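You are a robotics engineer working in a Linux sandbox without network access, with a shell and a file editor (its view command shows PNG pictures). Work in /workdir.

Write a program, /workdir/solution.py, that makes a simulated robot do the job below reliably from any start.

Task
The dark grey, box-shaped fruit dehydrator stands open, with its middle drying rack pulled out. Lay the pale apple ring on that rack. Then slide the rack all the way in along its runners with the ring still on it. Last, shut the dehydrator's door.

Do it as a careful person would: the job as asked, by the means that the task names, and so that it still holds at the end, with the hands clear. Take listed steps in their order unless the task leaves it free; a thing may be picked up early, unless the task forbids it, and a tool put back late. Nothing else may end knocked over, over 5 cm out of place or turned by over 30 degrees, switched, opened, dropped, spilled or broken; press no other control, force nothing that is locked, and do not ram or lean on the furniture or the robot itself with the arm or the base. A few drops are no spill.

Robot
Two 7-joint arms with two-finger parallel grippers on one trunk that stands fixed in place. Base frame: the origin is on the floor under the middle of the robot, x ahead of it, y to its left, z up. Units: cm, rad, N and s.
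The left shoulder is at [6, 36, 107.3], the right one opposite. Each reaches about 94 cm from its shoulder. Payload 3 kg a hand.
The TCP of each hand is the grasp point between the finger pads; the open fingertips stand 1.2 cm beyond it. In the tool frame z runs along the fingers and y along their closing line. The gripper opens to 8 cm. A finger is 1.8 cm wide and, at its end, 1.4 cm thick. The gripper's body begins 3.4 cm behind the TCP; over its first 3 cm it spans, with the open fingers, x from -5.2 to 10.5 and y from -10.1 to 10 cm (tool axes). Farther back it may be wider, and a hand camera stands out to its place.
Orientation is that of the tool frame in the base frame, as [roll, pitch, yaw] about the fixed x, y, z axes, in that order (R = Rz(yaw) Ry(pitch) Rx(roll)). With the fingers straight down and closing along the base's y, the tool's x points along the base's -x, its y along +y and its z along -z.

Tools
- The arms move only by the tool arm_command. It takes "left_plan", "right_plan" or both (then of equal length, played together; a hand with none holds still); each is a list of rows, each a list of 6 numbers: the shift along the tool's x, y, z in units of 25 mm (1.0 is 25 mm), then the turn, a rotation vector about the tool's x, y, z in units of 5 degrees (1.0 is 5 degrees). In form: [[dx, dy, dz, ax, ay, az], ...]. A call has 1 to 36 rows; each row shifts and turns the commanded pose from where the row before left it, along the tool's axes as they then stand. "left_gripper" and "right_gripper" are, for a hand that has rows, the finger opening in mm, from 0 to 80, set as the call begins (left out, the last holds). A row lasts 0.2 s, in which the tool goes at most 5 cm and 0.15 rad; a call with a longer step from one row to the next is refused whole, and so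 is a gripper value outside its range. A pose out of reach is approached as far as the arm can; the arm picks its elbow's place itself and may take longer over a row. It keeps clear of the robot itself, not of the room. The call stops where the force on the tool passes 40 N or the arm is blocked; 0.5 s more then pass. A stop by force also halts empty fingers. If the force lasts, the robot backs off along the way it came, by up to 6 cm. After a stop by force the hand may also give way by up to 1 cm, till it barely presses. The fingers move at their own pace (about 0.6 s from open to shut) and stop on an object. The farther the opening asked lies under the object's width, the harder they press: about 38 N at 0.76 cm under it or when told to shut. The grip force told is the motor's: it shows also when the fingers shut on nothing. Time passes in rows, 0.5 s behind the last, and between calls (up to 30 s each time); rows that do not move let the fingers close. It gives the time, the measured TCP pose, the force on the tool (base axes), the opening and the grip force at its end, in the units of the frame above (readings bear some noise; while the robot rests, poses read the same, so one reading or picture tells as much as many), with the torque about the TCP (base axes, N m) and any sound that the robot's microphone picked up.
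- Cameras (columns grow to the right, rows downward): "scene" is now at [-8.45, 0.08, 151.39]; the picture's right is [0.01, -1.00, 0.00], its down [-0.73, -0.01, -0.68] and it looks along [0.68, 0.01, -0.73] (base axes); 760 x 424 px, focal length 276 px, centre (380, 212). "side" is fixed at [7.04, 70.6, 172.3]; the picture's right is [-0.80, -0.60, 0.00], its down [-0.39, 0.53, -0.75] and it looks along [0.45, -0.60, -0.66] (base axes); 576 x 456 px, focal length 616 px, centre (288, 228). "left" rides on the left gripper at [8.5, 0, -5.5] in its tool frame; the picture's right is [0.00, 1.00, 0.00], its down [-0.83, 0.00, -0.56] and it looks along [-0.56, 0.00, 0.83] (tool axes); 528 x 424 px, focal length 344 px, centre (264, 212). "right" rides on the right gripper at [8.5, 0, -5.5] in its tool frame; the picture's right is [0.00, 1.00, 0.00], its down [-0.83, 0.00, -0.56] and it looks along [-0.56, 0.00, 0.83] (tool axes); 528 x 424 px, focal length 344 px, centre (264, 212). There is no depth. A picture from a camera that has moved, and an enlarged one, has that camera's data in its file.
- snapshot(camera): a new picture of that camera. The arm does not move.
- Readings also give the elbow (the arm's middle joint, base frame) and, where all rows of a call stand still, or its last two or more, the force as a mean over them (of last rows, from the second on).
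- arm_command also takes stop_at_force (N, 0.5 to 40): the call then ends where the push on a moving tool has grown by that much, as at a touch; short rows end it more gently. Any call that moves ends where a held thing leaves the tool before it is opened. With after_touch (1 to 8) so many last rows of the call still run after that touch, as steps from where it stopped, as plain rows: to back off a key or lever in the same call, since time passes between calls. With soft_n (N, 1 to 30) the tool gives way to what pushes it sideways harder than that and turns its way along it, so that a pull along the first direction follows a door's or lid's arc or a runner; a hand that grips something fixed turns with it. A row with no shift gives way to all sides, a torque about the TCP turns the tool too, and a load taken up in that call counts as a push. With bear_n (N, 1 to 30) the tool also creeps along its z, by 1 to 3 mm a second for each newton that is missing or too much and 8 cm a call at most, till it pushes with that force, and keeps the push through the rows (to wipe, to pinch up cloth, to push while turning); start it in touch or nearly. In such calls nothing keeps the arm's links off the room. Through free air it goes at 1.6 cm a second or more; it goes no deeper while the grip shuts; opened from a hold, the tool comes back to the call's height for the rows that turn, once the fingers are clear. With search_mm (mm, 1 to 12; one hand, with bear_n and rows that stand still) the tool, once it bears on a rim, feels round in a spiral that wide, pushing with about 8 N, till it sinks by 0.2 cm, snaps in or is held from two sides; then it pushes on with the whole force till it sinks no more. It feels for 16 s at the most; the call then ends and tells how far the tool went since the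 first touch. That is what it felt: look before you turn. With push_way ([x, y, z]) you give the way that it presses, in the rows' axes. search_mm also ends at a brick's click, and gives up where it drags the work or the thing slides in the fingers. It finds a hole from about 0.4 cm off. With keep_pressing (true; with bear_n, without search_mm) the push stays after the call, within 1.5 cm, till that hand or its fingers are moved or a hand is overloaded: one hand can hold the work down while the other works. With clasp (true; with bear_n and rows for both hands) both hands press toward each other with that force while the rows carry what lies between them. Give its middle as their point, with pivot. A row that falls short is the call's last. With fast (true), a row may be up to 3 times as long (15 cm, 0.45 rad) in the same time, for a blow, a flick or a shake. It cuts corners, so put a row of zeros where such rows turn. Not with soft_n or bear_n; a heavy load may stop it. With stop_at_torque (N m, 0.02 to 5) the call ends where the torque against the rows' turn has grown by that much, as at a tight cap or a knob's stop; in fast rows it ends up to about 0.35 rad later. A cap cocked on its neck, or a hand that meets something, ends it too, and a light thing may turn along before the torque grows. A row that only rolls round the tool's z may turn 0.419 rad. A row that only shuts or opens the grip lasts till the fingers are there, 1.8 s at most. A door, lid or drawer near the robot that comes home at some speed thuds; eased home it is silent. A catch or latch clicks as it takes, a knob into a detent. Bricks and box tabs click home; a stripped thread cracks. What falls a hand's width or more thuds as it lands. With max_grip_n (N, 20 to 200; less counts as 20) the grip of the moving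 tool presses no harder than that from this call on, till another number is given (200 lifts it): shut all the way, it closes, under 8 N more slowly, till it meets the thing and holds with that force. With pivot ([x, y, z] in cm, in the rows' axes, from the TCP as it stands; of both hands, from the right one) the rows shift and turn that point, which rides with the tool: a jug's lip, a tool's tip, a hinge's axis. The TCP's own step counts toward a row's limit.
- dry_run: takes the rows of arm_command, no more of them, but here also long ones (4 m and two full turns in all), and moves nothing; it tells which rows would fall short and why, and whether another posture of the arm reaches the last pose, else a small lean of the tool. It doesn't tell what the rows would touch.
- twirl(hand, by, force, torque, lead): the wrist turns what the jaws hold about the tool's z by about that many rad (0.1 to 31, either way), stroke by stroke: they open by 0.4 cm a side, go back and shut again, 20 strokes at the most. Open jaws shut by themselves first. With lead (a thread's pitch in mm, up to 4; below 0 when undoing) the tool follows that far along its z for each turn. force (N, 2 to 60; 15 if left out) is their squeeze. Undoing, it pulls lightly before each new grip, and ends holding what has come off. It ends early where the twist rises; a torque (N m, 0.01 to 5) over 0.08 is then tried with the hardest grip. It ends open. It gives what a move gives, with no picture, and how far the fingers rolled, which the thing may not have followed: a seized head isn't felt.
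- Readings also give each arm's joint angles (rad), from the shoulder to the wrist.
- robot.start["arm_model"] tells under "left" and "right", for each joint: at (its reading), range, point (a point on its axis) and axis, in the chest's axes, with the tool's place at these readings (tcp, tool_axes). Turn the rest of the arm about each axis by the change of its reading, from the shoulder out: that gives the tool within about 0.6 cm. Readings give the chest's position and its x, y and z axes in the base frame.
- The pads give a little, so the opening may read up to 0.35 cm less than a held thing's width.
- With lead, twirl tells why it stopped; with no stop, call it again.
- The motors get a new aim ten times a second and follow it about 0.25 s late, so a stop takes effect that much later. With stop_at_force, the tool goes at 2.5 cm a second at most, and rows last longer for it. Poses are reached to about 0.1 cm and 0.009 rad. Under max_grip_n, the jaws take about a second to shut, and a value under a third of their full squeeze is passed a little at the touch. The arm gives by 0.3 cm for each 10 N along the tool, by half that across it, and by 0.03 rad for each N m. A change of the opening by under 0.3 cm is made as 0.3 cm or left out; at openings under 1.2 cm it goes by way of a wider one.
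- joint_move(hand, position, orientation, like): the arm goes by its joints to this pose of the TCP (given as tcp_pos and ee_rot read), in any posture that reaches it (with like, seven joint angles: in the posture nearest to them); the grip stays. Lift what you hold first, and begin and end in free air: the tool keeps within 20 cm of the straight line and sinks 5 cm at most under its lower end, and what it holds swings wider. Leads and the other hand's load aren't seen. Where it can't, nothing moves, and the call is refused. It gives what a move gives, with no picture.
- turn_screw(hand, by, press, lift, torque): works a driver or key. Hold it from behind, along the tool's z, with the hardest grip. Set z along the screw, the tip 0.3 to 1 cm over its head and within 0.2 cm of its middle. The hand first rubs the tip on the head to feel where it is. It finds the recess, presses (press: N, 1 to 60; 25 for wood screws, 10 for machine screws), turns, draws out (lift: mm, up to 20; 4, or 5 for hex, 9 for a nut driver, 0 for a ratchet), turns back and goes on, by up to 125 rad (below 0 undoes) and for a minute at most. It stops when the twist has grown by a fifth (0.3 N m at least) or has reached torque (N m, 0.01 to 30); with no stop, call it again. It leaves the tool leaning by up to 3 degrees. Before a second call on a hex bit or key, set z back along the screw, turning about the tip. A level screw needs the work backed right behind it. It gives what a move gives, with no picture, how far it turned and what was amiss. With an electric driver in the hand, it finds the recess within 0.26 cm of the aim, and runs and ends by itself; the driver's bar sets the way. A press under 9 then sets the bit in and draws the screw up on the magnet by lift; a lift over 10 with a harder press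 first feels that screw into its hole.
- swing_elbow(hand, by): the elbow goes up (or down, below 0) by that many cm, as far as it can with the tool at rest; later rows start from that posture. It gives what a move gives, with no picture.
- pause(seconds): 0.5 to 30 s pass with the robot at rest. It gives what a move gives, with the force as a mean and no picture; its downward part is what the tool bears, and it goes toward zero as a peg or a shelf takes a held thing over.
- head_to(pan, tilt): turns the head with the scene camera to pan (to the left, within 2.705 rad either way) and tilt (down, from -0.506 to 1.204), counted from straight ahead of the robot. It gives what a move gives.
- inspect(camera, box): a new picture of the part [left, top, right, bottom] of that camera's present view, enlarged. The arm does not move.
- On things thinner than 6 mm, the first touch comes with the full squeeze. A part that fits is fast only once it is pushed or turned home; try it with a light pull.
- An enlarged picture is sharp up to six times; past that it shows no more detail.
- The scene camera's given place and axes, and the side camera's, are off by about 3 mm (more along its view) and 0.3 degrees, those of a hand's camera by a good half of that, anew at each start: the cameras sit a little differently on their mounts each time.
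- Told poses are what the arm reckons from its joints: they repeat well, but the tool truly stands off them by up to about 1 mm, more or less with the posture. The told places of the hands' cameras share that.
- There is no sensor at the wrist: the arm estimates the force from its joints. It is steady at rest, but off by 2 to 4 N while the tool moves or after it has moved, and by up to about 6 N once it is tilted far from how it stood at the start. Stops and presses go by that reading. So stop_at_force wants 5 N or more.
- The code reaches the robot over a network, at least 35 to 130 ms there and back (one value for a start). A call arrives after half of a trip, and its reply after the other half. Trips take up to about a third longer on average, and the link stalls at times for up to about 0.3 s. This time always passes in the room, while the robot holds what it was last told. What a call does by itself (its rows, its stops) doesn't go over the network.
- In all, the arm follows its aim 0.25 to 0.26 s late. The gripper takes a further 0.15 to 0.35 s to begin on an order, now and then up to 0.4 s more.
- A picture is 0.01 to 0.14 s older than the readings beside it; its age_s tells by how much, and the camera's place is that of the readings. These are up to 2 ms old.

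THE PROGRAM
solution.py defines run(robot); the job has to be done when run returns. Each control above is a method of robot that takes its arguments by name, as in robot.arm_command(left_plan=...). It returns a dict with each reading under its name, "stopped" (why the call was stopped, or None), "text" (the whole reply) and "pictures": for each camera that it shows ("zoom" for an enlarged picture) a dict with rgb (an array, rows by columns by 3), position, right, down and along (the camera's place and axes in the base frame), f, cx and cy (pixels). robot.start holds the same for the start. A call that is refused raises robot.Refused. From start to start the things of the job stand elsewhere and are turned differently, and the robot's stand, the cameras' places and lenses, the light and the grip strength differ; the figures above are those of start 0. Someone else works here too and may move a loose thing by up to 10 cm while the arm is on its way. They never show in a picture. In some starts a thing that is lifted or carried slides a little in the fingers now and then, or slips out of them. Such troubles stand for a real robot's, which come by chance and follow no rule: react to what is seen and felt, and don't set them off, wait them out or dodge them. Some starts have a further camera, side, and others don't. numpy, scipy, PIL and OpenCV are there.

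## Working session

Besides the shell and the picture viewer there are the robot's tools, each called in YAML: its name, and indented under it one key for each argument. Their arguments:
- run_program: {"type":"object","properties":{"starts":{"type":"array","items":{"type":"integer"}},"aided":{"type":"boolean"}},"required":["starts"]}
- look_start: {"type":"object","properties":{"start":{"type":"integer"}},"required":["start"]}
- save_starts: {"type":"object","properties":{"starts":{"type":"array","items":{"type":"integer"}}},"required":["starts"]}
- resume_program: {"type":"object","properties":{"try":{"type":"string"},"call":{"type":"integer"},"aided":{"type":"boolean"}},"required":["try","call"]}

Start 0 reads:
time: 0.0
left_tcp_pos: [49.35, 32.43, 117.62]
left_ee_rot: [3.14, 0.0, 3.142]
left_ft_force: [0.0, 0.0, 0.0]
left_torque: [0.0, 0.0, 0.0]
left_finger_gap: 8.0
left_grasp_force: 0.2
left_joint angles: [0.031, -0.396, 0.044, 2.213, 0.016, 1.325, 0.068]
left_elbow: [1.42, 35.79, 139.61]
right_tcp_pos: [46.62, -13.39, 127.09]
right_ee_rot: [3.141, 0.0, 3.141]
right_ft_force: [0.0, 0.0, 0.0]
right_torque: [0.0, 0.0, 0.0]
right_finger_gap: 8.0
right_grasp_force: 0.0
right_joint angles: [0.314, -0.284, 0.161, 1.861, 0.045, 1.562, 0.469]
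right_elbow: [4.6, -35.11, 139.9]
chest position: [0.01, 0.0, 107.29]
chest axes: [[1.0, 0.0, 0.0], [0.0, 1.0, 0.0], [0.0, 0.0, 1.0]]
head pan, tilt: [0.01, 0.824]
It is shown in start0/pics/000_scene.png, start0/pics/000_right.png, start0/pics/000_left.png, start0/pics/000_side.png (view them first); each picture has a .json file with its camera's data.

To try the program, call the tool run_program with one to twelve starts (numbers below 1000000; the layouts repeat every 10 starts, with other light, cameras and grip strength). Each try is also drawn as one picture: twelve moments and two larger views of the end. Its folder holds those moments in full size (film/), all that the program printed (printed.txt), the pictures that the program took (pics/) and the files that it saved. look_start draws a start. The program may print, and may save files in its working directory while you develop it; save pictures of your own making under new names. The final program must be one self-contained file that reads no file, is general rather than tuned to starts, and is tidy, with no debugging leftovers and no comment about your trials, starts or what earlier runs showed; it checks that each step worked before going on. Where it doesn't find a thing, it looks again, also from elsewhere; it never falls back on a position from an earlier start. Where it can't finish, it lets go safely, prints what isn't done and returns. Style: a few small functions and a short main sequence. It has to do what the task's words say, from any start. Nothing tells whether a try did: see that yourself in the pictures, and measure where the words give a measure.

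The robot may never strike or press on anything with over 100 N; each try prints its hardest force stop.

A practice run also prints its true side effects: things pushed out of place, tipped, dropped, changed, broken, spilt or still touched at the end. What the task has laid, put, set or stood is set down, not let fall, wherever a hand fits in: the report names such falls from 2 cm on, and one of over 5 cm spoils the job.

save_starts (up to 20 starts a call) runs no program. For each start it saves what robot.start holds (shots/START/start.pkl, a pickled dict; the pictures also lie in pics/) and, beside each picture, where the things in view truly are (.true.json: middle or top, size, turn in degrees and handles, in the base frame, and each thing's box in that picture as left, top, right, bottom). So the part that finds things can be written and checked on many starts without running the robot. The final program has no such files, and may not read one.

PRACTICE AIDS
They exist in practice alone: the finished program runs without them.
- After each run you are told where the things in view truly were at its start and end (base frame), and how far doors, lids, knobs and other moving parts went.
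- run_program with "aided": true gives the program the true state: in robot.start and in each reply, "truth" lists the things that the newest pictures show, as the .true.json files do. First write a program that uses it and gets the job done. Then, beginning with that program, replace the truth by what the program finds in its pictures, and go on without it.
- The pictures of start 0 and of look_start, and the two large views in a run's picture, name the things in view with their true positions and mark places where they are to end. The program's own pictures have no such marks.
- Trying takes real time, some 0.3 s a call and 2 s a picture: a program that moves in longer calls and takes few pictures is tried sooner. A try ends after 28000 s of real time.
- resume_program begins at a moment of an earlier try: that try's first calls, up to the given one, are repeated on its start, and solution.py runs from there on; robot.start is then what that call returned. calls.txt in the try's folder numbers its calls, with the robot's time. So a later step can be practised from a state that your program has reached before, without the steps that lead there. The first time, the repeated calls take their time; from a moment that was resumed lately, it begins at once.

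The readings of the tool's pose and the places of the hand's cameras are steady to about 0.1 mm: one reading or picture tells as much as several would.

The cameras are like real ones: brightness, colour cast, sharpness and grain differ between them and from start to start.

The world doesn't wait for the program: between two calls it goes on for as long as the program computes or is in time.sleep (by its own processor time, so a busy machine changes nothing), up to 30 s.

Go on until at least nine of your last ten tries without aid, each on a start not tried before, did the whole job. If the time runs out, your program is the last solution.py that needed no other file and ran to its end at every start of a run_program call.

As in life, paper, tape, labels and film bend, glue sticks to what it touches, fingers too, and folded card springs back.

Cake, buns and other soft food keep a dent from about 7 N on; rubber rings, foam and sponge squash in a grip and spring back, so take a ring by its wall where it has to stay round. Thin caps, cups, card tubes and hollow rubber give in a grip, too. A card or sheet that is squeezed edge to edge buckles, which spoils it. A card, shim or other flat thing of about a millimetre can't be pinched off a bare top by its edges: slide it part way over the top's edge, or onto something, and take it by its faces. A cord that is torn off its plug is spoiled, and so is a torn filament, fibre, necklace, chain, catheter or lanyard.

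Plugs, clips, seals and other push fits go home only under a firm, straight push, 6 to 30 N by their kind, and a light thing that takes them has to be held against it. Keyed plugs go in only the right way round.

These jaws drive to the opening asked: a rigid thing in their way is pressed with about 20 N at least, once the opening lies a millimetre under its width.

```bash
cd /workdir; ls -laR . | head -50; cat start0/pics/*.json; nproc; free -g; python3 -c "import cv2, scipy, numpy; print(cv2.__version__, scipy.__version__, numpy.__version__)"
```

```text
.:
total 16
drwxr-xr-x  4 agent agent 4096 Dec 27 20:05 .
drwxr-xr-x 22 root  root  4096 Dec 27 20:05 ..
drwxr-xr-x  2 agent agent 4096 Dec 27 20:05 pics
drwxr-xr-x  3 agent agent 4096 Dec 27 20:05 start0

./pics:
total 8
drwxr-xr-x 2 agent agent 4096 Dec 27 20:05 .
drwxr-xr-x 4 agent agent 4096 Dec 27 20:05 ..

./start0:
total 12
drwxr-xr-x 3 agent agent 4096 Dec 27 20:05 .
drwxr-xr-x 4 agent agent 4096 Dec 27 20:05 ..
drwxr-xr-x 2 agent agent 4096 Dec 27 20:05 pics

./start0/pics:
total 1444
drwxr-xr-x 2 agent agent   4096 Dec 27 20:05 .
drwxr-xr-x 3 agent agent   4096 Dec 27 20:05 ..
-rw-r--r-- 1 agent agent    187 Jan  1  1970 000_left.json
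-rw-r--r-- 1 agent agent 261663 Jan  1  1970 000_left.png
-rw-r--r-- 1 agent agent    195 Jan  1  1970 000_right.json
-rw-r--r-- 1 agent agent 343364 Jan  1  1970 000_right.png
-rw-r--r-- 1 agent agent    190 Jan  1  1970 000_scene.json
-rw-r--r-- 1 agent agent 459516 Jan  1  1970 000_scene.png
-rw-r--r-- 1 agent agent    194 Jan  1  1970 000_side.json
-rw-r--r-- 1 agent agent 384259 Jan  1  1970 000_side.png
{"position": [40.83, 32.46, 123.16], "right": [-0.0005, 1.0, 0.0006], "down": [0.826, 0.0, 0.5636], "along": [0.5636, 0.0008, -0.826], "f": 343.8, "cx": 264.0, "cy": 212.0, "age_s": 0.04}{"position": [38.13, -13.28, 132.63], "right": [0.0002, 1.0, -0.0021], "down": [0.8269, 0.0011, 0.5623], "along": [0.5623, -0.0019, -0.8269], "f": 343.8, "cx": 264.0, "cy": 212.0, "age_s": 0.022}{"position": [-8.45, 0.08, 151.39], "right": [0.01, -1.0, 0.0], "down": [-0.7342, -0.0073, -0.6789], "along": [0.6788, 0.0068, -0.7343], "f": 276.0, "cx": 380.0, "cy": 212.0, "age_s": 0.047}{"position": [7.04, 70.6, 172.3], "right": [-0.8016, -0.5979, 0.0], "down": [-0.3942, 0.5285, -0.7518], "along": [0.4495, -0.6027, -0.6594], "f": 615.8, "cx": 288.0, "cy": 228.0, "age_s": 0.028}2
               total        used        free      shared  buff/cache   available
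Mem:               3           0           3           0           0           3
Swap:              0           0           0
4.12.0 1.16.1 2.3.5
```

View /workdir/start0/pics/000_scene.png

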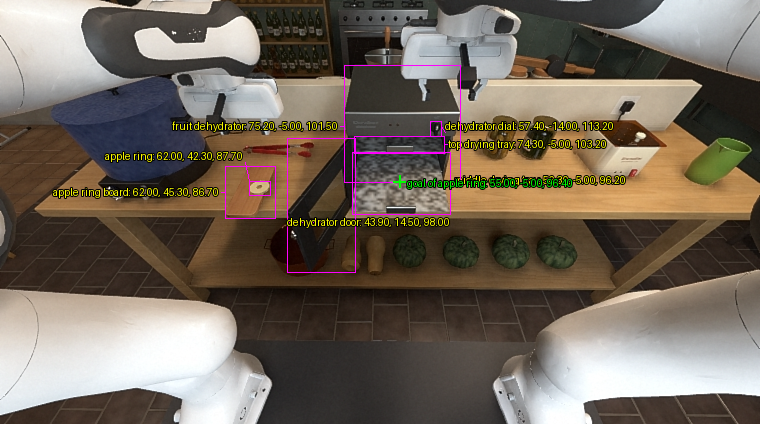

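View /workdir/start0/pics/000_right.png

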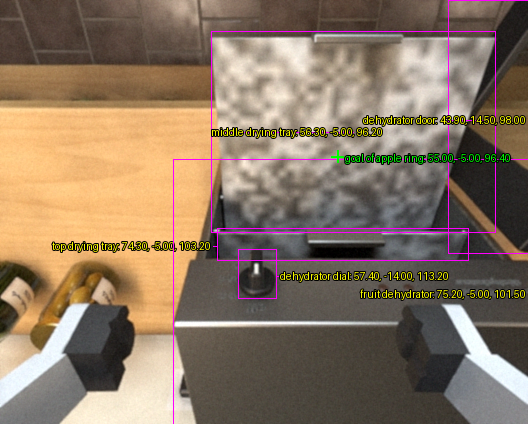

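View /workdir/start0/pics/000_left.png

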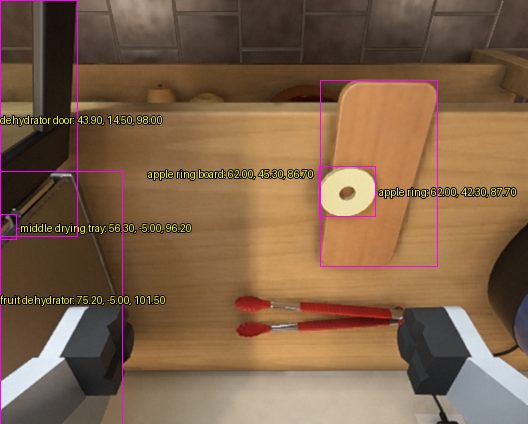

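View /workdir/start0/pics/000_side.png

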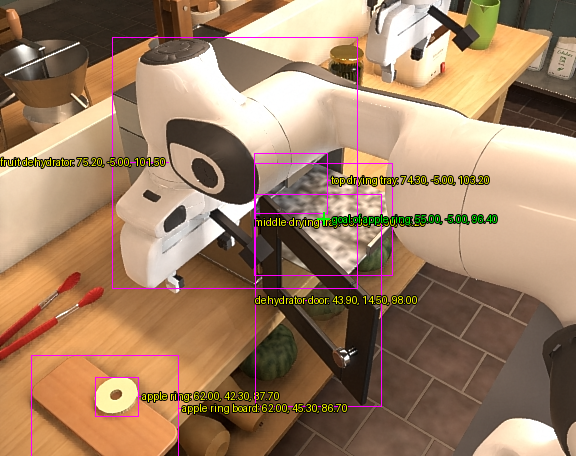

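save_starts:
  starts: [0,1,2,3,4,5,6,7,8,9,10,11,12,13,14,15,16,17,18,19]

```text
shots/0: start.pkl, pics/000_scene.true.json, pics/000_right.true.json, pics/000_left.true.json, pics/000_side.true.json
shots/1: start.pkl, pics/000_scene.true.json, pics/000_right.true.json, pics/000_left.true.json, pics/000_side.true.json
shots/2: start.pkl, pics/000_scene.true.json, pics/000_right.true.json, pics/000_left.true.json, pics/000_side.true.json
shots/3: start.pkl, pics/000_scene.true.json, pics/000_right.true.json, pics/000_left.true.json, pics/000_side.true.json
shots/4: start.pkl, pics/000_scene.true.json, pics/000_right.true.json, pics/000_left.true.json, pics/000_side.true.json
shots/5: start.pkl, pics/000_scene.true.json, pics/000_right.true.json, pics/000_left.true.json, pics/000_side.true.json
shots/6: start.pkl, pics/000_scene.true.json, pics/000_right.true.json, pics/000_left.true.json, pics/000_side.true.json
shots/7: start.pkl, pics/000_scene.true.json, pics/000_right.true.json, pics/000_left.true.json, pics/000_side.true.json
shots/8: start.pkl, pics/000_scene.true.json, pics/000_right.true.json, pics/000_left.true.json, pics/000_side.true.json
shots/9: start.pkl, pics/000_scene.true.json, pics/000_right.true.json, pics/000_left.true.json, pics/000_side.true.json
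shots/10: start.pkl, pics/000_scene.true.json, pics/000_right.true.json, pics/000_left.true.json, pics/000_side.true.json
shots/11: start.pkl, pics/000_scene.true.json, pics/000_right.true.json, pics/000_left.true.json, pics/000_side.true.json
shots/12: start.pkl, pics/000_scene.true.json, pics/000_right.true.json, pics/000_left.true.json, pics/000_side.true.json
shots/13: start.pkl, pics/000_scene.true.json, pics/000_right.true.json, pics/000_left.true.json, pics/000_side.true.json
shots/14: start.pkl, pics/000_scene.true.json, pics/000_right.true.json, pics/000_left.true.json, pics/000_side.true.json
shots/15: start.pkl, pics/000_scene.true.json, pics/000_right.true.json, pics/000_left.true.json, pics/000_side.true.json
shots/16: start.pkl, pics/000_scene.true.json, pics/000_right.true.json, pics/000_left.true.json, pics/000_side.true.json
shots/17: start.pkl, pics/000_scene.true.json, pics/000_right.true.json, pics/000_left.true.json, pics/000_side.true.json
shots/18: start.pkl, pics/000_scene.true.json, pics/000_right.true.json, pics/000_left.true.json, pics/000_side.true.json
shots/19: start.pkl, pics/000_scene.true.json, pics/000_right.true.json, pics/000_left.true.json, pics/000_side.true.json
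```

```bash
cd /workdir; ls shots/0 shots/0/pics; cat shots/0/pics/000_scene.true.json; echo; cat shots/0/pics/000_right.true.json; echo; python3 -c "
import pickle
s=pickle.load(open('shots/0/start.pkl','rb'))
for k,v in s.items():
    if k=='pictures':
        for c,p in v.items(): print(c,{a:(b.shape if a=='rgb' else b) for a,b in p.items()})
    else: print(k,':',v)
"
```

```text
shots/0:
pics
start.pkl

shots/0/pics:
000_left.json
000_left.png
000_left.true.json
000_right.json
000_right.png
000_right.true.json
000_scene.json
000_scene.png
000_scene.true.json
000_side.json
000_side.png
000_side.true.json
{"time_s": 0.0, "things": [{"name": "apple ring", "centre": [62.0, 42.3, 87.7], "size": [6.6, 6.6, 0.7], "yaw": 180.0, "tilt": 0, "foot_top_z": [87.4, 88.1], "box": [249, 181, 270, 195]}, {"name": "middle drying tray", "top": [55.0, -5.0, 96.4], "size": [22.0, 24.0], "yaw": -180.0}, {"name": "middle drying tray", "centre": [56.3, -5.0, 96.2], "handles": [[42.8, -5.0, 97.6]], "moves": "slides", "axis": [-1.0, 0.0, 0.0], "now": 18.0, "shut_open": [0.0, 20.0], "box": [352, 152, 450, 214]}, {"name": "dehydrator door", "centre": [43.9, 14.5, 98.0], "handles": [[33.9, 21.5, 97.7]], "moves": "turns", "axis": [0.0, 0.0, -1.0], "pivot": [58.5, 10.0, 86.4], "now": 110.0, "shut_open": [0.0, 110.0], "box": [287, 138, 355, 272]}, {"name": "dehydrator dial", "centre": [57.4, -14.0, 113.2], "handles": [[56.7, -14.0, 113.2]], "moves": "turns", "axis": [1.0, 0.0, 0.0], "pivot": [58.5, -14.0, 113.2], "now": 0.0, "shut_open": [0.0, 150.0], "box": [430, 121, 441, 136]}, {"name": "apple ring board", "centre": [62.0, 45.3, 86.7], "size": [25.0, 10.0, 1.4], "yaw": 180.0, "tilt": 0, "foot_top_z": [86.0, 87.4], "box": [225, 166, 275, 218]}, {"name": "top drying tray", "centre": [74.3, -5.0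, 103.2], "handles": [[60.8, -5.0, 104.6]], "moves": "slides", "axis": [-1.0, 0.0, 0.0], "now": 0.0, "shut_open": [0.0, 20.0], "box": [354, 136, 444, 153]}, {"name": "fruit dehydrator", "centre": [75.2, -5.0, 101.5], "size": [30.0, 33.5, 31.0], "yaw": -90.0, "tilt": 0, "foot_top_z": [86.0, 117.0], "box": [344, 65, 460, 182]}]}
{"time_s": 0.0, "things": [{"name": "apple ring", "centre": [62.0, 42.3, 87.7], "size": [6.6, 6.6, 0.7], "yaw": 180.0, "tilt": 0, "foot_top_z": [87.4, 88.1]}, {"name": "middle drying tray", "top": [55.0, -5.0, 96.4], "size": [22.0, 24.0], "yaw": -180.0}, {"name": "middle drying tray", "centre": [56.3, -5.0, 96.2], "handles": [[42.8, -5.0, 97.6]], "moves": "slides", "axis": [-1.0, 0.0, 0.0], "now": 18.0, "shut_open": [0.0, 20.0], "box": [211, 31, 495, 232]}, {"name": "dehydrator door", "centre": [43.9, 14.5, 98.0], "handles": [[33.9, 21.5, 97.7]], "moves": "turns", "axis": [0.0, 0.0, -1.0], "pivot": [58.5, 10.0, 86.4], "now": 110.0, "shut_open": [0.0, 110.0], "box": [448, 0, 528, 253]}, {"name": "dehydrator dial", "centre": [57.4, -14.0, 113.2], "handles": [[56.7, -14.0, 113.2]], "moves": "turns", "axis": [1.0, 0.0, 0.0], "pivot": [58.5, -14.0, 113.2], "now": 0.0, "shut_open": [0.0, 150.0], "box": [238, 249, 276, 298]}, {"name": "apple ring board", "centre": [62.0, 45.3, 86.7], "size": [25.0, 10.0, 1.4], "yaw": 180.0, "tilt": 0, "foot_top_z": [86.0, 87.4]}, {"name": "top drying tray", "centre": [74.3, -5.0, 103.2], "handles": [[60.8, -5.0, 104.6]], "moves": "slides", "axis": [-1.0, 0.0, 0.0], "now": 0.0, "shut_open": [0.0, 20.0], "box": [217, 228, 468, 260]}, {"name": "fruit dehydrator", "centre": [75.2, -5.0, 101.5], "size": [30.0, 33.5, 31.0], "yaw": -90.0, "tilt": 0, "foot_top_z": [86.0, 117.0], "box": [173, 159, 528, 424]}]}
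stopped : None
text : time: 0.0
left_tcp_pos: [49.35, 32.43, 117.62]
left_ee_rot: [3.14, 0.0, 3.142]
left_ft_force: [0.0, 0.0, 0.0]
left_torque: [0.0, 0.0, 0.0]
left_finger_gap: 8.0
left_grasp_force: 0.2
left_joint angles: [0.031, -0.396, 0.044, 2.213, 0.016, 1.325, 0.068]
left_elbow: [1.42, 35.79, 139.61]
right_tcp_pos: [46.62, -13.39, 127.09]
right_ee_rot: [3.141, 0.0, 3.141]
right_ft_force: [0.0, 0.0, 0.0]
right_torque: [0.0, 0.0, 0.0]
right_finger_gap: 8.0
right_grasp_force: 0.0
right_joint angles: [0.314, -0.284, 0.161, 1.861, 0.045, 1.562, 0.469]
right_elbow: [4.6, -35.11, 139.9]
chest position: [0.01, 0.0, 107.29]
chest axes: [[1.0, 0.0, 0.0], [0.0, 1.0, 0.0], [0.0, 0.0, 1.0]]
head pan, tilt: [0.01, 0.824]
time : 0.0
left_tcp_pos : [49.35, 32.43, 117.62]
left_ee_rot : [3.14, 0.0, 3.142]
left_ft_force : [0.0, 0.0, 0.0]
left_torque : [0.0, 0.0, 0.0]
left_finger_gap : 8.0
left_grasp_force : 0.2
left_joint angles : [0.031, -0.396, 0.044, 2.213, 0.016, 1.325, 0.068]
left_elbow : [1.42, 35.79, 139.61]
right_tcp_pos : [46.62, -13.39, 127.09]
right_ee_rot : [3.141, 0.0, 3.141]
right_ft_force : [0.0, 0.0, 0.0]
right_torque : [0.0, 0.0, 0.0]
right_finger_gap : 8.0
right_grasp_force : 0.0
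right_joint angles : [0.314, -0.284, 0.161, 1.861, 0.045, 1.562, 0.469]
right_elbow : [4.6, -35.11, 139.9]
chest position : [0.01, 0.0, 107.29]
chest axes : [[1.0, 0.0, 0.0], [0.0, 1.0, 0.0], [0.0, 0.0, 1.0]]
head pan, tilt : [0.01, 0.824]
scene {'position': array([-8.4500e+00,  8.0000e-02,  1.5139e+02]), 'right': array([ 0.01, -1.  ,  0.  ]), 'down': array([-0.7342, -0.0073, -0.6789]), 'along': array([ 0.6788,  0.0068, -0.7343]), 'f': 276.0, 'cx': 380.0, 'cy': 212.0, 'age_s': 0.047, 'rgb': (424, 760, 3)}
right {'position': array([ 38.13, -13.28, 132.63]), 'right': array([ 2.0e-04,  1.0e+00, -2.1e-03]), 'down': array([0.8269, 0.0011, 0.5623]), 'along': array([ 0.5623, -0.0019, -0.8269]), 'f': 343.8, 'cx': 264.0, 'cy': 212.0, 'age_s': 0.022, 'rgb': (424, 528, 3)}
left {'position': array([ 40.83,  32.46, 123.16]), 'right': array([-5.e-04,  1.e+00,  6.e-04]), 'down': array([0.826 , 0.    , 0.5636]), 'along': array([ 5.636e-01,  8.000e-04, -8.260e-01]), 'f': 343.8, 'cx': 264.0, 'cy': 212.0, 'age_s': 0.04, 'rgb': (424, 528, 3)}
side {'position': array([  7.04,  70.6 , 172.3 ]), 'right': array([-0.8016, -0.5979,  0.    ]), 'down': array([-0.3942,  0.5285, -0.7518]), 'along': array([ 0.4495, -0.6027, -0.6594]), 'f': 615.8, 'cx': 288.0, 'cy': 228.0, 'age_s': 0.028, 'rgb': (456, 576, 3)}
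arm_model : {'left': {'at': [0.03089, -0.39636, 0.04433, 2.2122, 0.01501, 1.3247, 0.06859], 'range': [[-2.86234, 2.86234], [-1.72788, 1.72788], [-2.86234, 2.86234], [0.10472, 3.03687], [-2.86234, 2.86234], [-0.57596, 3.12414], [-3.64774, 2.07694]], 'point': [[6.0, 36.0, 0.0], [6.0, 36.0, 0.0], [-6.19, 36.38, 29.15], [1.4, 35.78, 32.33], [40.55, 32.99, 31.0], [40.55, 32.99, 31.0], [49.34, 32.41, 20.31]], 'axis': [[0.0, 0.0, -1.0], [0.0309, 0.9995, 0.0], [0.3858, -0.0119, -0.9225], [0.0717, 0.9973, 0.0171], [-0.9678, 0.0654, 0.2431], [0.068, 0.9977, 0.0024], [-0.0008, -0.0024, 1.0]], 'slides': [False, False, False, False, False, False, False], 'tcp': [49.35, 32.44, 10.31], 'tool_axes': [[-1.0, -0.0005, -0.0008], [-0.0005, 1.0, 0.0024], [0.0008, 0.0024, -1.0]]}, 'right': {'at': [0.31468, -0.28362, 0.16057, 1.8607, 0.04503, 1.5619, 0.46862], 'range': [[-2.86234, 2.86234], [-1.72788, 1.72788], [-2.86234, 2.86234], [0.10472, 3.03687], [-2.86234, 2.86234], [-0.57596, 3.12414], [-3.64774, 2.07694]], 'point': [[6.0, -36.0, 0.0], [6.0, -36.0, 0.0], [-2.41, -38.74, 30.34], [4.62, -35.06, 32.62], [38.78, -17.36, 40.48], [38.78, -17.36, 40.48], [46.63, -13.39, 29.78]], 'axis': [[0.0, 0.0, 1.0], [-0.3095, 0.9509, 0.0], [-0.2661, -0.0866, 0.96], [-0.4515, 0.8912, -0.0448], [0.8922, 0.4515, -0.0097], [-0.4515, 0.8923, 0.0002], [-0.0009, -0.0002, -1.0]], 'slides': [False, False, False, False, False, False, False], 'tcp': [46.62, -13.39, 19.78], 'tool_axes': [[-1.0, 0.0002, 0.0009], [0.0002, 1.0, -0.0002], [-0.0009, -0.0002, -1.0]]}}
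```

```bash
cd /workdir; cat > summ.py <<'E'
import pickle,json,sys
import numpy as np
for i in map(int,sys.argv[1:]):
    s=pickle.load(open(f'shots/{i}/start.pkl','rb'))
    t=json.load(open(f'shots/{i}/pics/000_scene.true.json'))['things']
    print('---',i,list(s['pictures']), 'L',s['left_tcp_pos'],s['left_ee_rot'],'R',s['right_tcp_pos'],s['right_ee_rot'],'chest',s['chest position'],s['head pan, tilt'],'f',[round(p['f']) for p in s['pictures'].values()], s['pictures']['scene']['position'])
    for o in t:
        o={k:v for k,v in o.items() if k not in('box','tilt','moves')}
        print('   ',*[f'{v}' if k=='name' else f'{k}={v}' for k,v in o.items()])
E
python3 summ.py 0 1 2 3 4 5 6 7 8 9 10 11 | cut -c1-260
python3 -c "
from PIL import Image
for g in range(2):
  W=Image.new('RGB',(1520,424*3))
  for k in range(6):
    i=g*6+k
    W.paste(Image.open(f'shots/{i}/pics/000_scene.png'),((k%2)*760,(k//2)*424))
  W.save(f'pics/m{g}.png')
"
```

```text
--- 0 ['scene', 'right', 'left', 'side'] L [49.35, 32.43, 117.62] [3.14, 0.0, 3.142] R [46.62, -13.39, 127.09] [3.141, 0.0, 3.141] chest [0.01, 0.0, 107.29] [0.01, 0.824] f [276, 344, 344, 616] [-8.4500e+00  8.0000e-02  1.5139e+02]
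    apple ring centre=[62.0, 42.3, 87.7] size=[6.6, 6.6, 0.7] yaw=180.0 foot_top_z=[87.4, 88.1]
    middle drying tray top=[55.0, -5.0, 96.4] size=[22.0, 24.0] yaw=-180.0
    middle drying tray centre=[56.3, -5.0, 96.2] handles=[[42.8, -5.0, 97.6]] axis=[-1.0, 0.0, 0.0] now=18.0 shut_open=[0.0, 20.0]
    dehydrator door centre=[43.9, 14.5, 98.0] handles=[[33.9, 21.5, 97.7]] axis=[0.0, 0.0, -1.0] pivot=[58.5, 10.0, 86.4] now=110.0 shut_open=[0.0, 110.0]
    dehydrator dial centre=[57.4, -14.0, 113.2] handles=[[56.7, -14.0, 113.2]] axis=[1.0, 0.0, 0.0] pivot=[58.5, -14.0, 113.2] now=0.0 shut_open=[0.0, 150.0]
    apple ring board centre=[62.0, 45.3, 86.7] size=[25.0, 10.0, 1.4] yaw=180.0 foot_top_z=[86.0, 87.4]
    top drying tray centre=[74.3, -5.0, 103.2] handles=[[60.8, -5.0, 104.6]] axis=[-1.0, 0.0, 0.0] now=0.0 shut_open=[0.0, 20.0]
    fruit dehydrator centre=[75.2, -5.0, 101.5] size=[30.0, 33.5, 31.0] yaw=-90.0 foot_top_z=[86.0, 117.0]
--- 1 ['scene', 'right', 'left', 'side'] L [55.44, 8.03, 125.05] [3.142, 0.0, 3.141] R [49.32, -37.85, 120.12] [3.142, 0.002, -3.14] chest [-0.02, -0.01, 107.28] [-0.15, 0.703] f [330, 344, 344, 460] [ -8.01  -1.27 152.39]
    apple ring centre=[77.0, 25.8, 87.7] size=[6.6, 6.6, 0.7] yaw=180.0 foot_top_z=[87.4, 88.1]
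    middle drying tray top=[70.0, -25.0, 96.4] size=[22.0, 24.0] yaw=-180.0
    middle drying tray centre=[71.3, -25.0, 96.2] handles=[[57.8, -25.0, 97.6]] axis=[-1.0, 0.0, 0.0] now=18.0 shut_open=[0.0, 20.0]
    dehydrator door centre=[58.9, -5.5, 98.0] handles=[[48.9, 1.5, 97.7]] axis=[0.0, 0.0, -1.0] pivot=[73.5, -10.0, 86.4] now=110.0 shut_open=[0.0, 110.0]
    dehydrator dial centre=[72.4, -34.0, 113.2] handles=[[71.7, -34.0, 113.2]] axis=[1.0, 0.0, 0.0] pivot=[73.5, -34.0, 113.2] now=0.0 shut_open=[0.0, 150.0]
--- 2 ['scene', 'right', 'left', 'side'] L [58.61, 34.29, 122.79] [-3.141, 0.002, -3.141] R [59.58, -6.68, 125.17] [-3.141, 0.0, 3.14] chest [-0.0, -0.02, 107.31] [-0.061, 0.684] f [277, 344, 344, 626] [ -7.86  -0.53 152.56]
    apple ring centre=[62.0, 52.0, 87.7] size=[6.6, 6.6, 0.7] yaw=180.0 foot_top_z=[87.4, 88.1]
    middle drying tray top=[55.0, 0.0, 96.4] size=[22.0, 24.0] yaw=180.0
    middle drying tray centre=[56.3, 0.0, 96.2] handles=[[42.8, 0.0, 97.6]] axis=[-1.0, 0.0, 0.0] now=18.0 shut_open=[0.0, 20.0]
    dehydrator door centre=[44.0, 19.5, 98.0] handles=[[33.9, 26.4, 97.7]] axis=[0.0, 0.0, -1.0] pivot=[58.5, 15.0, 86.4] now=110.0 shut_open=[0.0, 110.0]
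    dehydrator dial centre=[57.4, -9.0, 113.2] handles=[[56.7, -9.0, 113.2]] axis=[1.0, 0.0, 0.0] pivot=[58.5, -9.0, 113.2] now=0.0 shut_open=[0.0, 150.0]
    fruit dehydrator centre=[75.2, 0.0, 101.5] size=[30.0, 33.5, 31.0] yaw=-90.0 foot_top_z=[86.0, 117.0]
    top drying tray centre=[74.3, 0.0, 103.2] handles=[[60.8, 0.0, 104.6]] axis=[-1.0, 0.0, 0.0] now=0.0 shut_open=[0.0, 20.0]
    bottom drying tray centre=[74.3, 0.0, 89.2] handles=[[60.8, 0.0, 90.6]] axis=[-1.0, 0.0, 0.0] now=0.0 shut_open=[0.0, 20.0]
    apple ring board centre=[62.0, 55.0, 86.7] size=[25.0, 10.0, 1.4] yaw=180.0 foot_top_z=[86.0, 87.4]
--- 3 ['scene', 'right', 'left', 'side'] L [49.35, 26.05, 116.81] [3.142, 0.0, 3.14] R [60.09, -13.89, 125.0] [-3.141, 0.0, 3.14] chest [-0.01, 0.01, 107.31] [0.066, 0.955] f [256, 344, 344, 626] [ -9.18   0.49 150.4 ]
    apple ring centre=[62.0, 35.9, 87.7] size=[6.6, 6.6, 0.7] yaw=180.0 foot_top_z=[87.4, 88.1]
    middle drying tray top=[55.0, 0.0, 96.4] size=[22.0, 24.0] yaw=180.0
    middle drying tray centre=[56.3, 0.0, 96.2] handles=[[42.8, 0.0, 97.6]] axis=[-1.0, 0.0, 0.0] now=18.0 shut_open=[0.0, 20.0]
    dehydrator door centre=[44.0, 19.5, 98.0] handles=[[33.9, 26.4, 97.7]] axis=[0.0, 0.0, -1.0] pivot=[58.5, 15.0, 86.4] now=110.0 shut_open=[0.0, 110.0]
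    dehydrator dial centre=[57.4, -9.0, 113.2] handles=[[56.7, -9.0, 113.2]] axis=[1.0, 0.0, 0.0] pivot=[58.5, -9.0, 113.2] now=0.0 shut_open=[0.0, 150.0]
    fruit dehydrator centre=[75.2, 0.0, 101.5] size=[30.0, 33.5, 31.0] yaw=-90.0 foot_top_z=[86.0, 117.0]
    top drying tray centre=[74.3, 0.0, 103.2] handles=[[60.8, 0.0, 104.6]] axis=[-1.0, 0.0, 0.0] now=0.0 shut_open=[0.0, 20.0]
    apple ring board centre=[62.0, 38.9, 86.7] size=[25.0, 10.0, 1.4] yaw=180.0 foot_top_z=[86.0, 87.4]
--- 4 ['scene', 'right', 'left', 'side'] L [58.59, 27.92, 127.1] [-3.141, 0.0, 3.14] R [58.73, -14.53, 119.67] [-3.141, 0.0, -3.141] chest [-0.01, -0.01, 107.28] [0.01, 0.838] f [303, 344, 344, 547] [-8.5200e+00  9.0000e-02  1.5129e+02]
    apple ring centre=[62.0, 42.9, 87.7] size=[6.6, 6.6, 0.7] yaw=180.0 foot_top_z=[87.4, 88.1]
    middle drying tray top=[55.0, -5.0, 96.4] size=[22.0, 24.0] yaw=180.0
    middle drying tray centre=[56.3, -5.0, 96.2] handles=[[42.8, -5.0, 97.6]] axis=[-1.0, 0.0, 0.0] now=18.0 shut_open=[0.0, 20.0]
    dehydrator door centre=[43.9, 14.5, 98.0] handles=[[33.9, 21.4, 97.7]] axis=[0.0, 0.0, -1.0] pivot=[58.5, 10.0, 86.4] now=110.0 shut_open=[0.0, 110.0]
    dehydrator dial centre=[57.4, -14.0, 113.2] handles=[[56.7, -14.0, 113.2]] axis=[1.0, 0.0, 0.0] pivot=[58.5, -14.0, 113.2] now=0.0 shut_open=[0.0, 150.0]
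    fruit dehydrator centre=[75.2, -5.0, 101.5] size=[30.0, 33.5, 31.0] yaw=-90.0 foot_top_z=[86.0, 117.0]
    top drying tray centre=[74.3, -5.0, 103.2] handles=[[60.8, -5.0, 104.6]] axis=[-1.0, 0.0, 0.0] now=0.0 shut_open=[0.0, 20.0]
    bottom drying tray centre=[74.3, -5.0, 89.2] handles=[[60.8, -5.0, 90.6]] axis=[-1.0, 0.0, 0.0] now=0.0 shut_open=[0.0, 20.0]
    apple ring board centre=[62.0, 45.9, 86.7] size=[25.0, 10.0, 1.4] yaw=180.0 foot_top_z=[86.0, 87.4]
--- 5 ['scene', 'right', 'left', 'side'] L [42.73, 34.69, 122.94] [-3.141, 0.0, 3.14] R [50.83, -7.26, 119.67] [3.141, 0.0, 3.14] chest [-0.02, 0.01, 107.3] [0.532, 0.653] f [334, 344, 344, 626] [ -8.92   4.4  152.82]
    apple ring centre=[62.0, 41.1, 87.7] size=[6.6, 6.6, 0.7] yaw=180.0 foot_top_z=[87.4, 88.1]
    middle drying tray top=[55.0, 10.0, 96.4] size=[22.0, 24.0] yaw=180.0
    middle drying tray centre=[56.3, 10.0, 96.2] handles=[[42.8, 10.0, 97.6]] axis=[-1.0, 0.0, 0.0] now=18.0 shut_open=[0.0, 20.0]
    dehydrator door centre=[44.0, 29.5, 98.0] handles=[[34.0, 36.4, 97.7]] axis=[0.0, 0.0, -1.0] pivot=[58.5, 25.0, 86.4] now=110.0 shut_open=[0.0, 110.0]
    dehydrator dial centre=[57.4, 1.0, 113.2] handles=[[56.7, 1.0, 113.2]] axis=[1.0, 0.0, 0.0] pivot=[58.5, 1.0, 113.2] now=0.0 shut_open=[0.0, 150.0]
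    top drying tray centre=[74.3, 10.0, 103.2] handles=[[60.8, 10.0, 104.6]] axis=[-1.0, 0.0, 0.0] now=0.0 shut_open=[0.0, 20.0]
    fruit dehydrator centre=[75.3, 10.0, 101.5] size=[30.0, 33.5, 31.0] yaw=-90.0 foot_top_z=[86.0, 117.0]
    apple ring board centre=[62.0, 44.1, 86.7] size=[25.0, 10.0, 1.4] yaw=180.0 foot_top_z=[86.0, 87.4]
    bottom drying tray centre=[74.3, 10.0, 89.2] handles=[[60.8, 10.0, 90.6]] axis=[-1.0, 0.0, 0.0] now=0.0 shut_open=[0.0, 20.0]
--- 6 ['scene', 'right', 'left', 'side'] L [41.71, 40.66, 125.66] [-3.14, 0.002, 3.142] R [58.04, -8.46, 122.35] [-3.141, 0.0, -3.142] chest [-0.01, 0.01, 107.3] [0.222, 0.803] f [337, 344, 344, 626] [ -8.55   1.77 151.57]
    apple ring centre=[47.3, 47.4, 87.7] size=[6.6, 6.6, 0.7] yaw=-135.0 foot_top_z=[87.4, 88.1]
    middle drying tray top=[67.2, 17.7, 96.4] size=[22.0, 24.0] yaw=-135.0
    middle drying tray centre=[68.1, 18.6, 96.2] handles=[[58.5, 9.1, 97.6]] axis=[-0.71, -0.71, 0.0] now=18.0 shut_open=[0.0, 20.0]
    dehydrator door centre=[45.6, 23.6, 98.0] handles=[[33.6, 21.5, 97.7]] axis=[0.0, 0.0, -1.0] pivot=[59.0, 30.8, 86.4] now=110.0 shut_open=[0.0, 110.0]
    dehydrator dial centre=[75.2, 13.0, 113.2] handles=[[74.7, 12.5, 113.2]] axis=[0.71, 0.71, 0.0] pivot=[76.0, 13.8, 113.2] now=0.0 shut_open=[0.0, 150.0]
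    apple ring board centre=[45.2, 49.6, 86.7] size=[25.0, 10.0, 1.4] yaw=-135.0 foot_top_z=[86.0, 87.4]
--- 7 ['scene', 'right', 'left', 'side'] L [43.41, 29.15, 119.21] [-3.142, 0.0, 3.138] R [59.7, -6.71, 122.27] [3.141, 0.0, -3.141] chest [0.01, 0.02, 107.29] [0.41, 0.709] f [258, 344, 344, 560] [ -8.64   3.37 152.34]
    apple ring centre=[62.0, 56.4, 87.7] size=[6.6, 6.6, 0.7] yaw=180.0 foot_top_z=[87.4, 88.1]
    middle drying tray top=[55.0, 0.0, 96.4] size=[22.0, 24.0] yaw=180.0
    middle drying tray centre=[56.3, 0.0, 96.2] handles=[[42.8, 0.0, 97.6]] axis=[-1.0, 0.0, 0.0] now=18.0 shut_open=[0.0, 20.0]
    dehydrator door centre=[44.0, 19.5, 98.0] handles=[[33.9, 26.4, 97.7]] axis=[0.0, 0.0, -1.0] pivot=[58.5, 15.0, 86.4] now=110.0 shut_open=[0.0, 110.0]
    dehydrator dial centre=[57.4, -9.0, 113.2] handles=[[56.7, -9.0, 113.2]] axis=[1.0, 0.0, 0.0] pivot=[58.5, -9.0, 113.2] now=0.0 shut_open=[0.0, 150.0]
    fruit dehydrator centre=[75.2, 0.0, 101.5] size=[30.0, 33.5, 31.0] yaw=-90.0 foot_top_z=[86.0, 117.0]
    top drying tray centre=[74.3, 0.0, 103.2] handles=[[60.8, 0.0, 104.6]] axis=[-1.0, 0.0, 0.0] now=0.0 shut_open=[0.0, 20.0]
--- 8 ['scene', 'right', 'left', 'side'] L [57.75, 37.13, 118.86] [3.142, -0.002, 3.142] R [47.55, -9.7, 127.13] [3.142, 0.0, -3.141] chest [0.0, -0.01, 107.29] [0.152, 0.867] f [278, 344, 344, 626] [ -8.76   1.17 151.05]
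    apple ring centre=[47.4, 50.3, 87.7] size=[6.6, 6.6, 0.7] yaw=-135.0 foot_top_z=[87.4, 88.1]
    middle drying tray top=[67.2, 10.6, 96.4] size=[22.0, 24.0] yaw=-135.0
    middle drying tray centre=[68.1, 11.5, 96.2] handles=[[58.5, 2.0, 97.6]] axis=[-0.71, -0.71, 0.0] now=18.0 shut_open=[0.0, 20.0]
    dehydrator door centre=[45.6, 16.6, 98.0] handles=[[33.6, 14.4, 97.7]] axis=[0.0, 0.0, -1.0] pivot=[59.0, 23.7, 86.4] now=110.0 shut_open=[0.0, 110.0]
    fruit dehydrator centre=[81.5, 24.9, 101.5] size=[30.0, 33.5, 31.0] yaw=-45.0 foot_top_z=[86.0, 117.0]
    top drying tray centre=[80.8, 24.2, 103.2] handles=[[71.3, 14.7, 104.6]] axis=[-0.71, -0.71, 0.0] now=0.0 shut_open=[0.0, 20.0]
    dehydrator dial centre=[75.2, 5.9, 113.2] handles=[[74.7, 5.4, 113.2]] axis=[0.71, 0.71, 0.0] pivot=[76.0, 6.7, 113.2] now=0.0 shut_open=[0.0, 150.0]
    apple ring board centre=[45.3, 52.4, 86.7] size=[25.0, 10.0, 1.4] yaw=-135.0 foot_top_z=[86.0, 87.4]
    bottom drying tray centre=[80.8, 24.2, 89.2] handles=[[71.3, 14.7, 90.6]] axis=[-0.71, -0.71, 0.0] now=0.0 shut_open=[0.0, 20.0]
    tongs centre=[56.6, 65.7, 87.5] size=[26.9, 4.5, 3.0] yaw=-45.0 foot_top_z=[86.0, 89.0] handles=[[53.3, 66.9, 87.5]]
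--- 9 ['scene', 'right', 'left', 'side'] L [47.92, 7.96, 121.31] [-3.142, 0.002, 3.142] R [44.21, -29.79, 123.68] [-3.141, 0.0, 3.142] chest [-0.0, -0.02, 107.3] [-0.063, 0.623] f [314, 344, 344, 626] [ -7.65  -0.55 153.08]
    apple ring centre=[84.0, 17.0, 87.7] size=[6.6, 6.6, 0.7] yaw=180.0 foot_top_z=[87.4, 88.1]
    middle drying tray top=[70.0, -25.0, 96.4] size=[22.0, 24.0] yaw=-180.0
    middle drying tray centre=[71.3, -25.0, 96.2] handles=[[57.8, -25.0, 97.6]] axis=[-1.0, 0.0, 0.0] now=18.0 shut_open=[0.0, 20.0]
    dehydrator door centre=[58.9, -5.5, 98.0] handles=[[48.9, 1.5, 97.7]] axis=[0.0, 0.0, -1.0] pivot=[73.5, -10.0, 86.4] now=110.0 shut_open=[0.0, 110.0]
    dehydrator dial centre=[72.4, -34.0, 113.2] handles=[[71.7, -34.0, 113.2]] axis=[1.0, 0.0, 0.0] pivot=[73.5, -34.0, 113.2] now=0.0 shut_open=[0.0, 150.0]
--- 10 ['scene', 'right', 'left', 'side'] L [46.05, 29.51, 124.87] [3.142, -0.002, 3.141] R [53.54, -21.91, 121.65] [-3.142, 0.0, 3.142] chest [0.0, 0.01, 107.3] [0.129, 0.82] f [330, 344, 344, 626] [ -8.5    1.04 151.42]
    apple ring centre=[62.0, 42.3, 87.7] size=[6.6, 6.6, 0.7] yaw=180.0 foot_top_z=[87.4, 88.1]
    middle drying tray top=[55.0, -5.0, 96.4] size=[22.0, 24.0] yaw=180.0
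    middle drying tray centre=[56.3, -5.0, 96.2] handles=[[42.8, -5.0, 97.6]] axis=[-1.0, 0.0, 0.0] now=18.0 shut_open=[0.0, 20.0]
    dehydrator door centre=[43.9, 14.5, 98.0] handles=[[33.9, 21.4, 97.7]] axis=[0.0, 0.0, -1.0] pivot=[58.5, 10.0, 86.4] now=110.0 shut_open=[0.0, 110.0]
    dehydrator dial centre=[57.4, -14.0, 113.2] handles=[[56.7, -14.0, 113.2]] axis=[1.0, 0.0, 0.0] pivot=[58.5, -14.0, 113.2] now=0.0 shut_open=[0.0, 150.0]
    top drying tray centre=[74.3, -5.0, 103.2] handles=[[60.8, -5.0, 104.6]] axis=[-1.0, 0.0, 0.0] now=0.0 shut_open=[0.0, 20.0]
    fruit dehydrator centre=[75.2, -5.0, 101.5] size=[30.0, 33.5, 31.0] yaw=-90.0 foot_top_z=[86.0, 117.0]
    bottom drying tray centre=[74.3, -5.0, 89.2] handles=[[60.8, -5.0, 90.6]] axis=[-1.0, 0.0, 0.0] now=0.0 shut_open=[0.0, 20.0]
    apple ring board centre=[62.0, 45.3, 86.7] size=[25.0, 10.0, 1.4] yaw=180.0 foot_top_z=[86.0, 87.4]
--- 11 ['scene', 'right', 'left', 'side'] L [56.1, 10.82, 120.05] [3.141, 0.0, -3.142] R [41.9, -32.82, 123.17] [-3.141, 0.0, 3.14] chest [-0.0, -0.01, 107.31] [0.07, 0.606] f [336, 344, 344, 546] [ -7.59   0.62 153.24]
    apple ring centre=[77.0, 25.8, 87.7] size=[6.6, 6.6, 0.7] yaw=180.0 foot_top_z=[87.4, 88.1]
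    middle drying tray top=[70.0, -25.0, 96.4] size=[22.0, 24.0] yaw=-180.0
    middle drying tray centre=[71.3, -25.0, 96.2] handles=[[57.8, -25.0, 97.6]] axis=[-1.0, 0.0, 0.0] now=18.0 shut_open=[0.0, 20.0]
    dehydrator door centre=[58.9, -5.5, 98.0] handles=[[48.9, 1.5, 97.7]] axis=[0.0, 0.0, -1.0] pivot=[73.5, -10.0, 86.4] now=110.0 shut_open=[0.0, 110.0]
    dehydrator dial centre=[72.4, -34.0, 113.2] handles=[[71.7, -34.0, 113.2]] axis=[1.0, 0.0, 0.0] pivot=[73.5, -34.0, 113.2] now=0.0 shut_open=[0.0, 150.0]
    apple ring board centre=[77.0, 28.8, 86.7] size=[25.0, 10.0, 1.4] yaw=180.0 foot_top_z=[86.0, 87.4]
```

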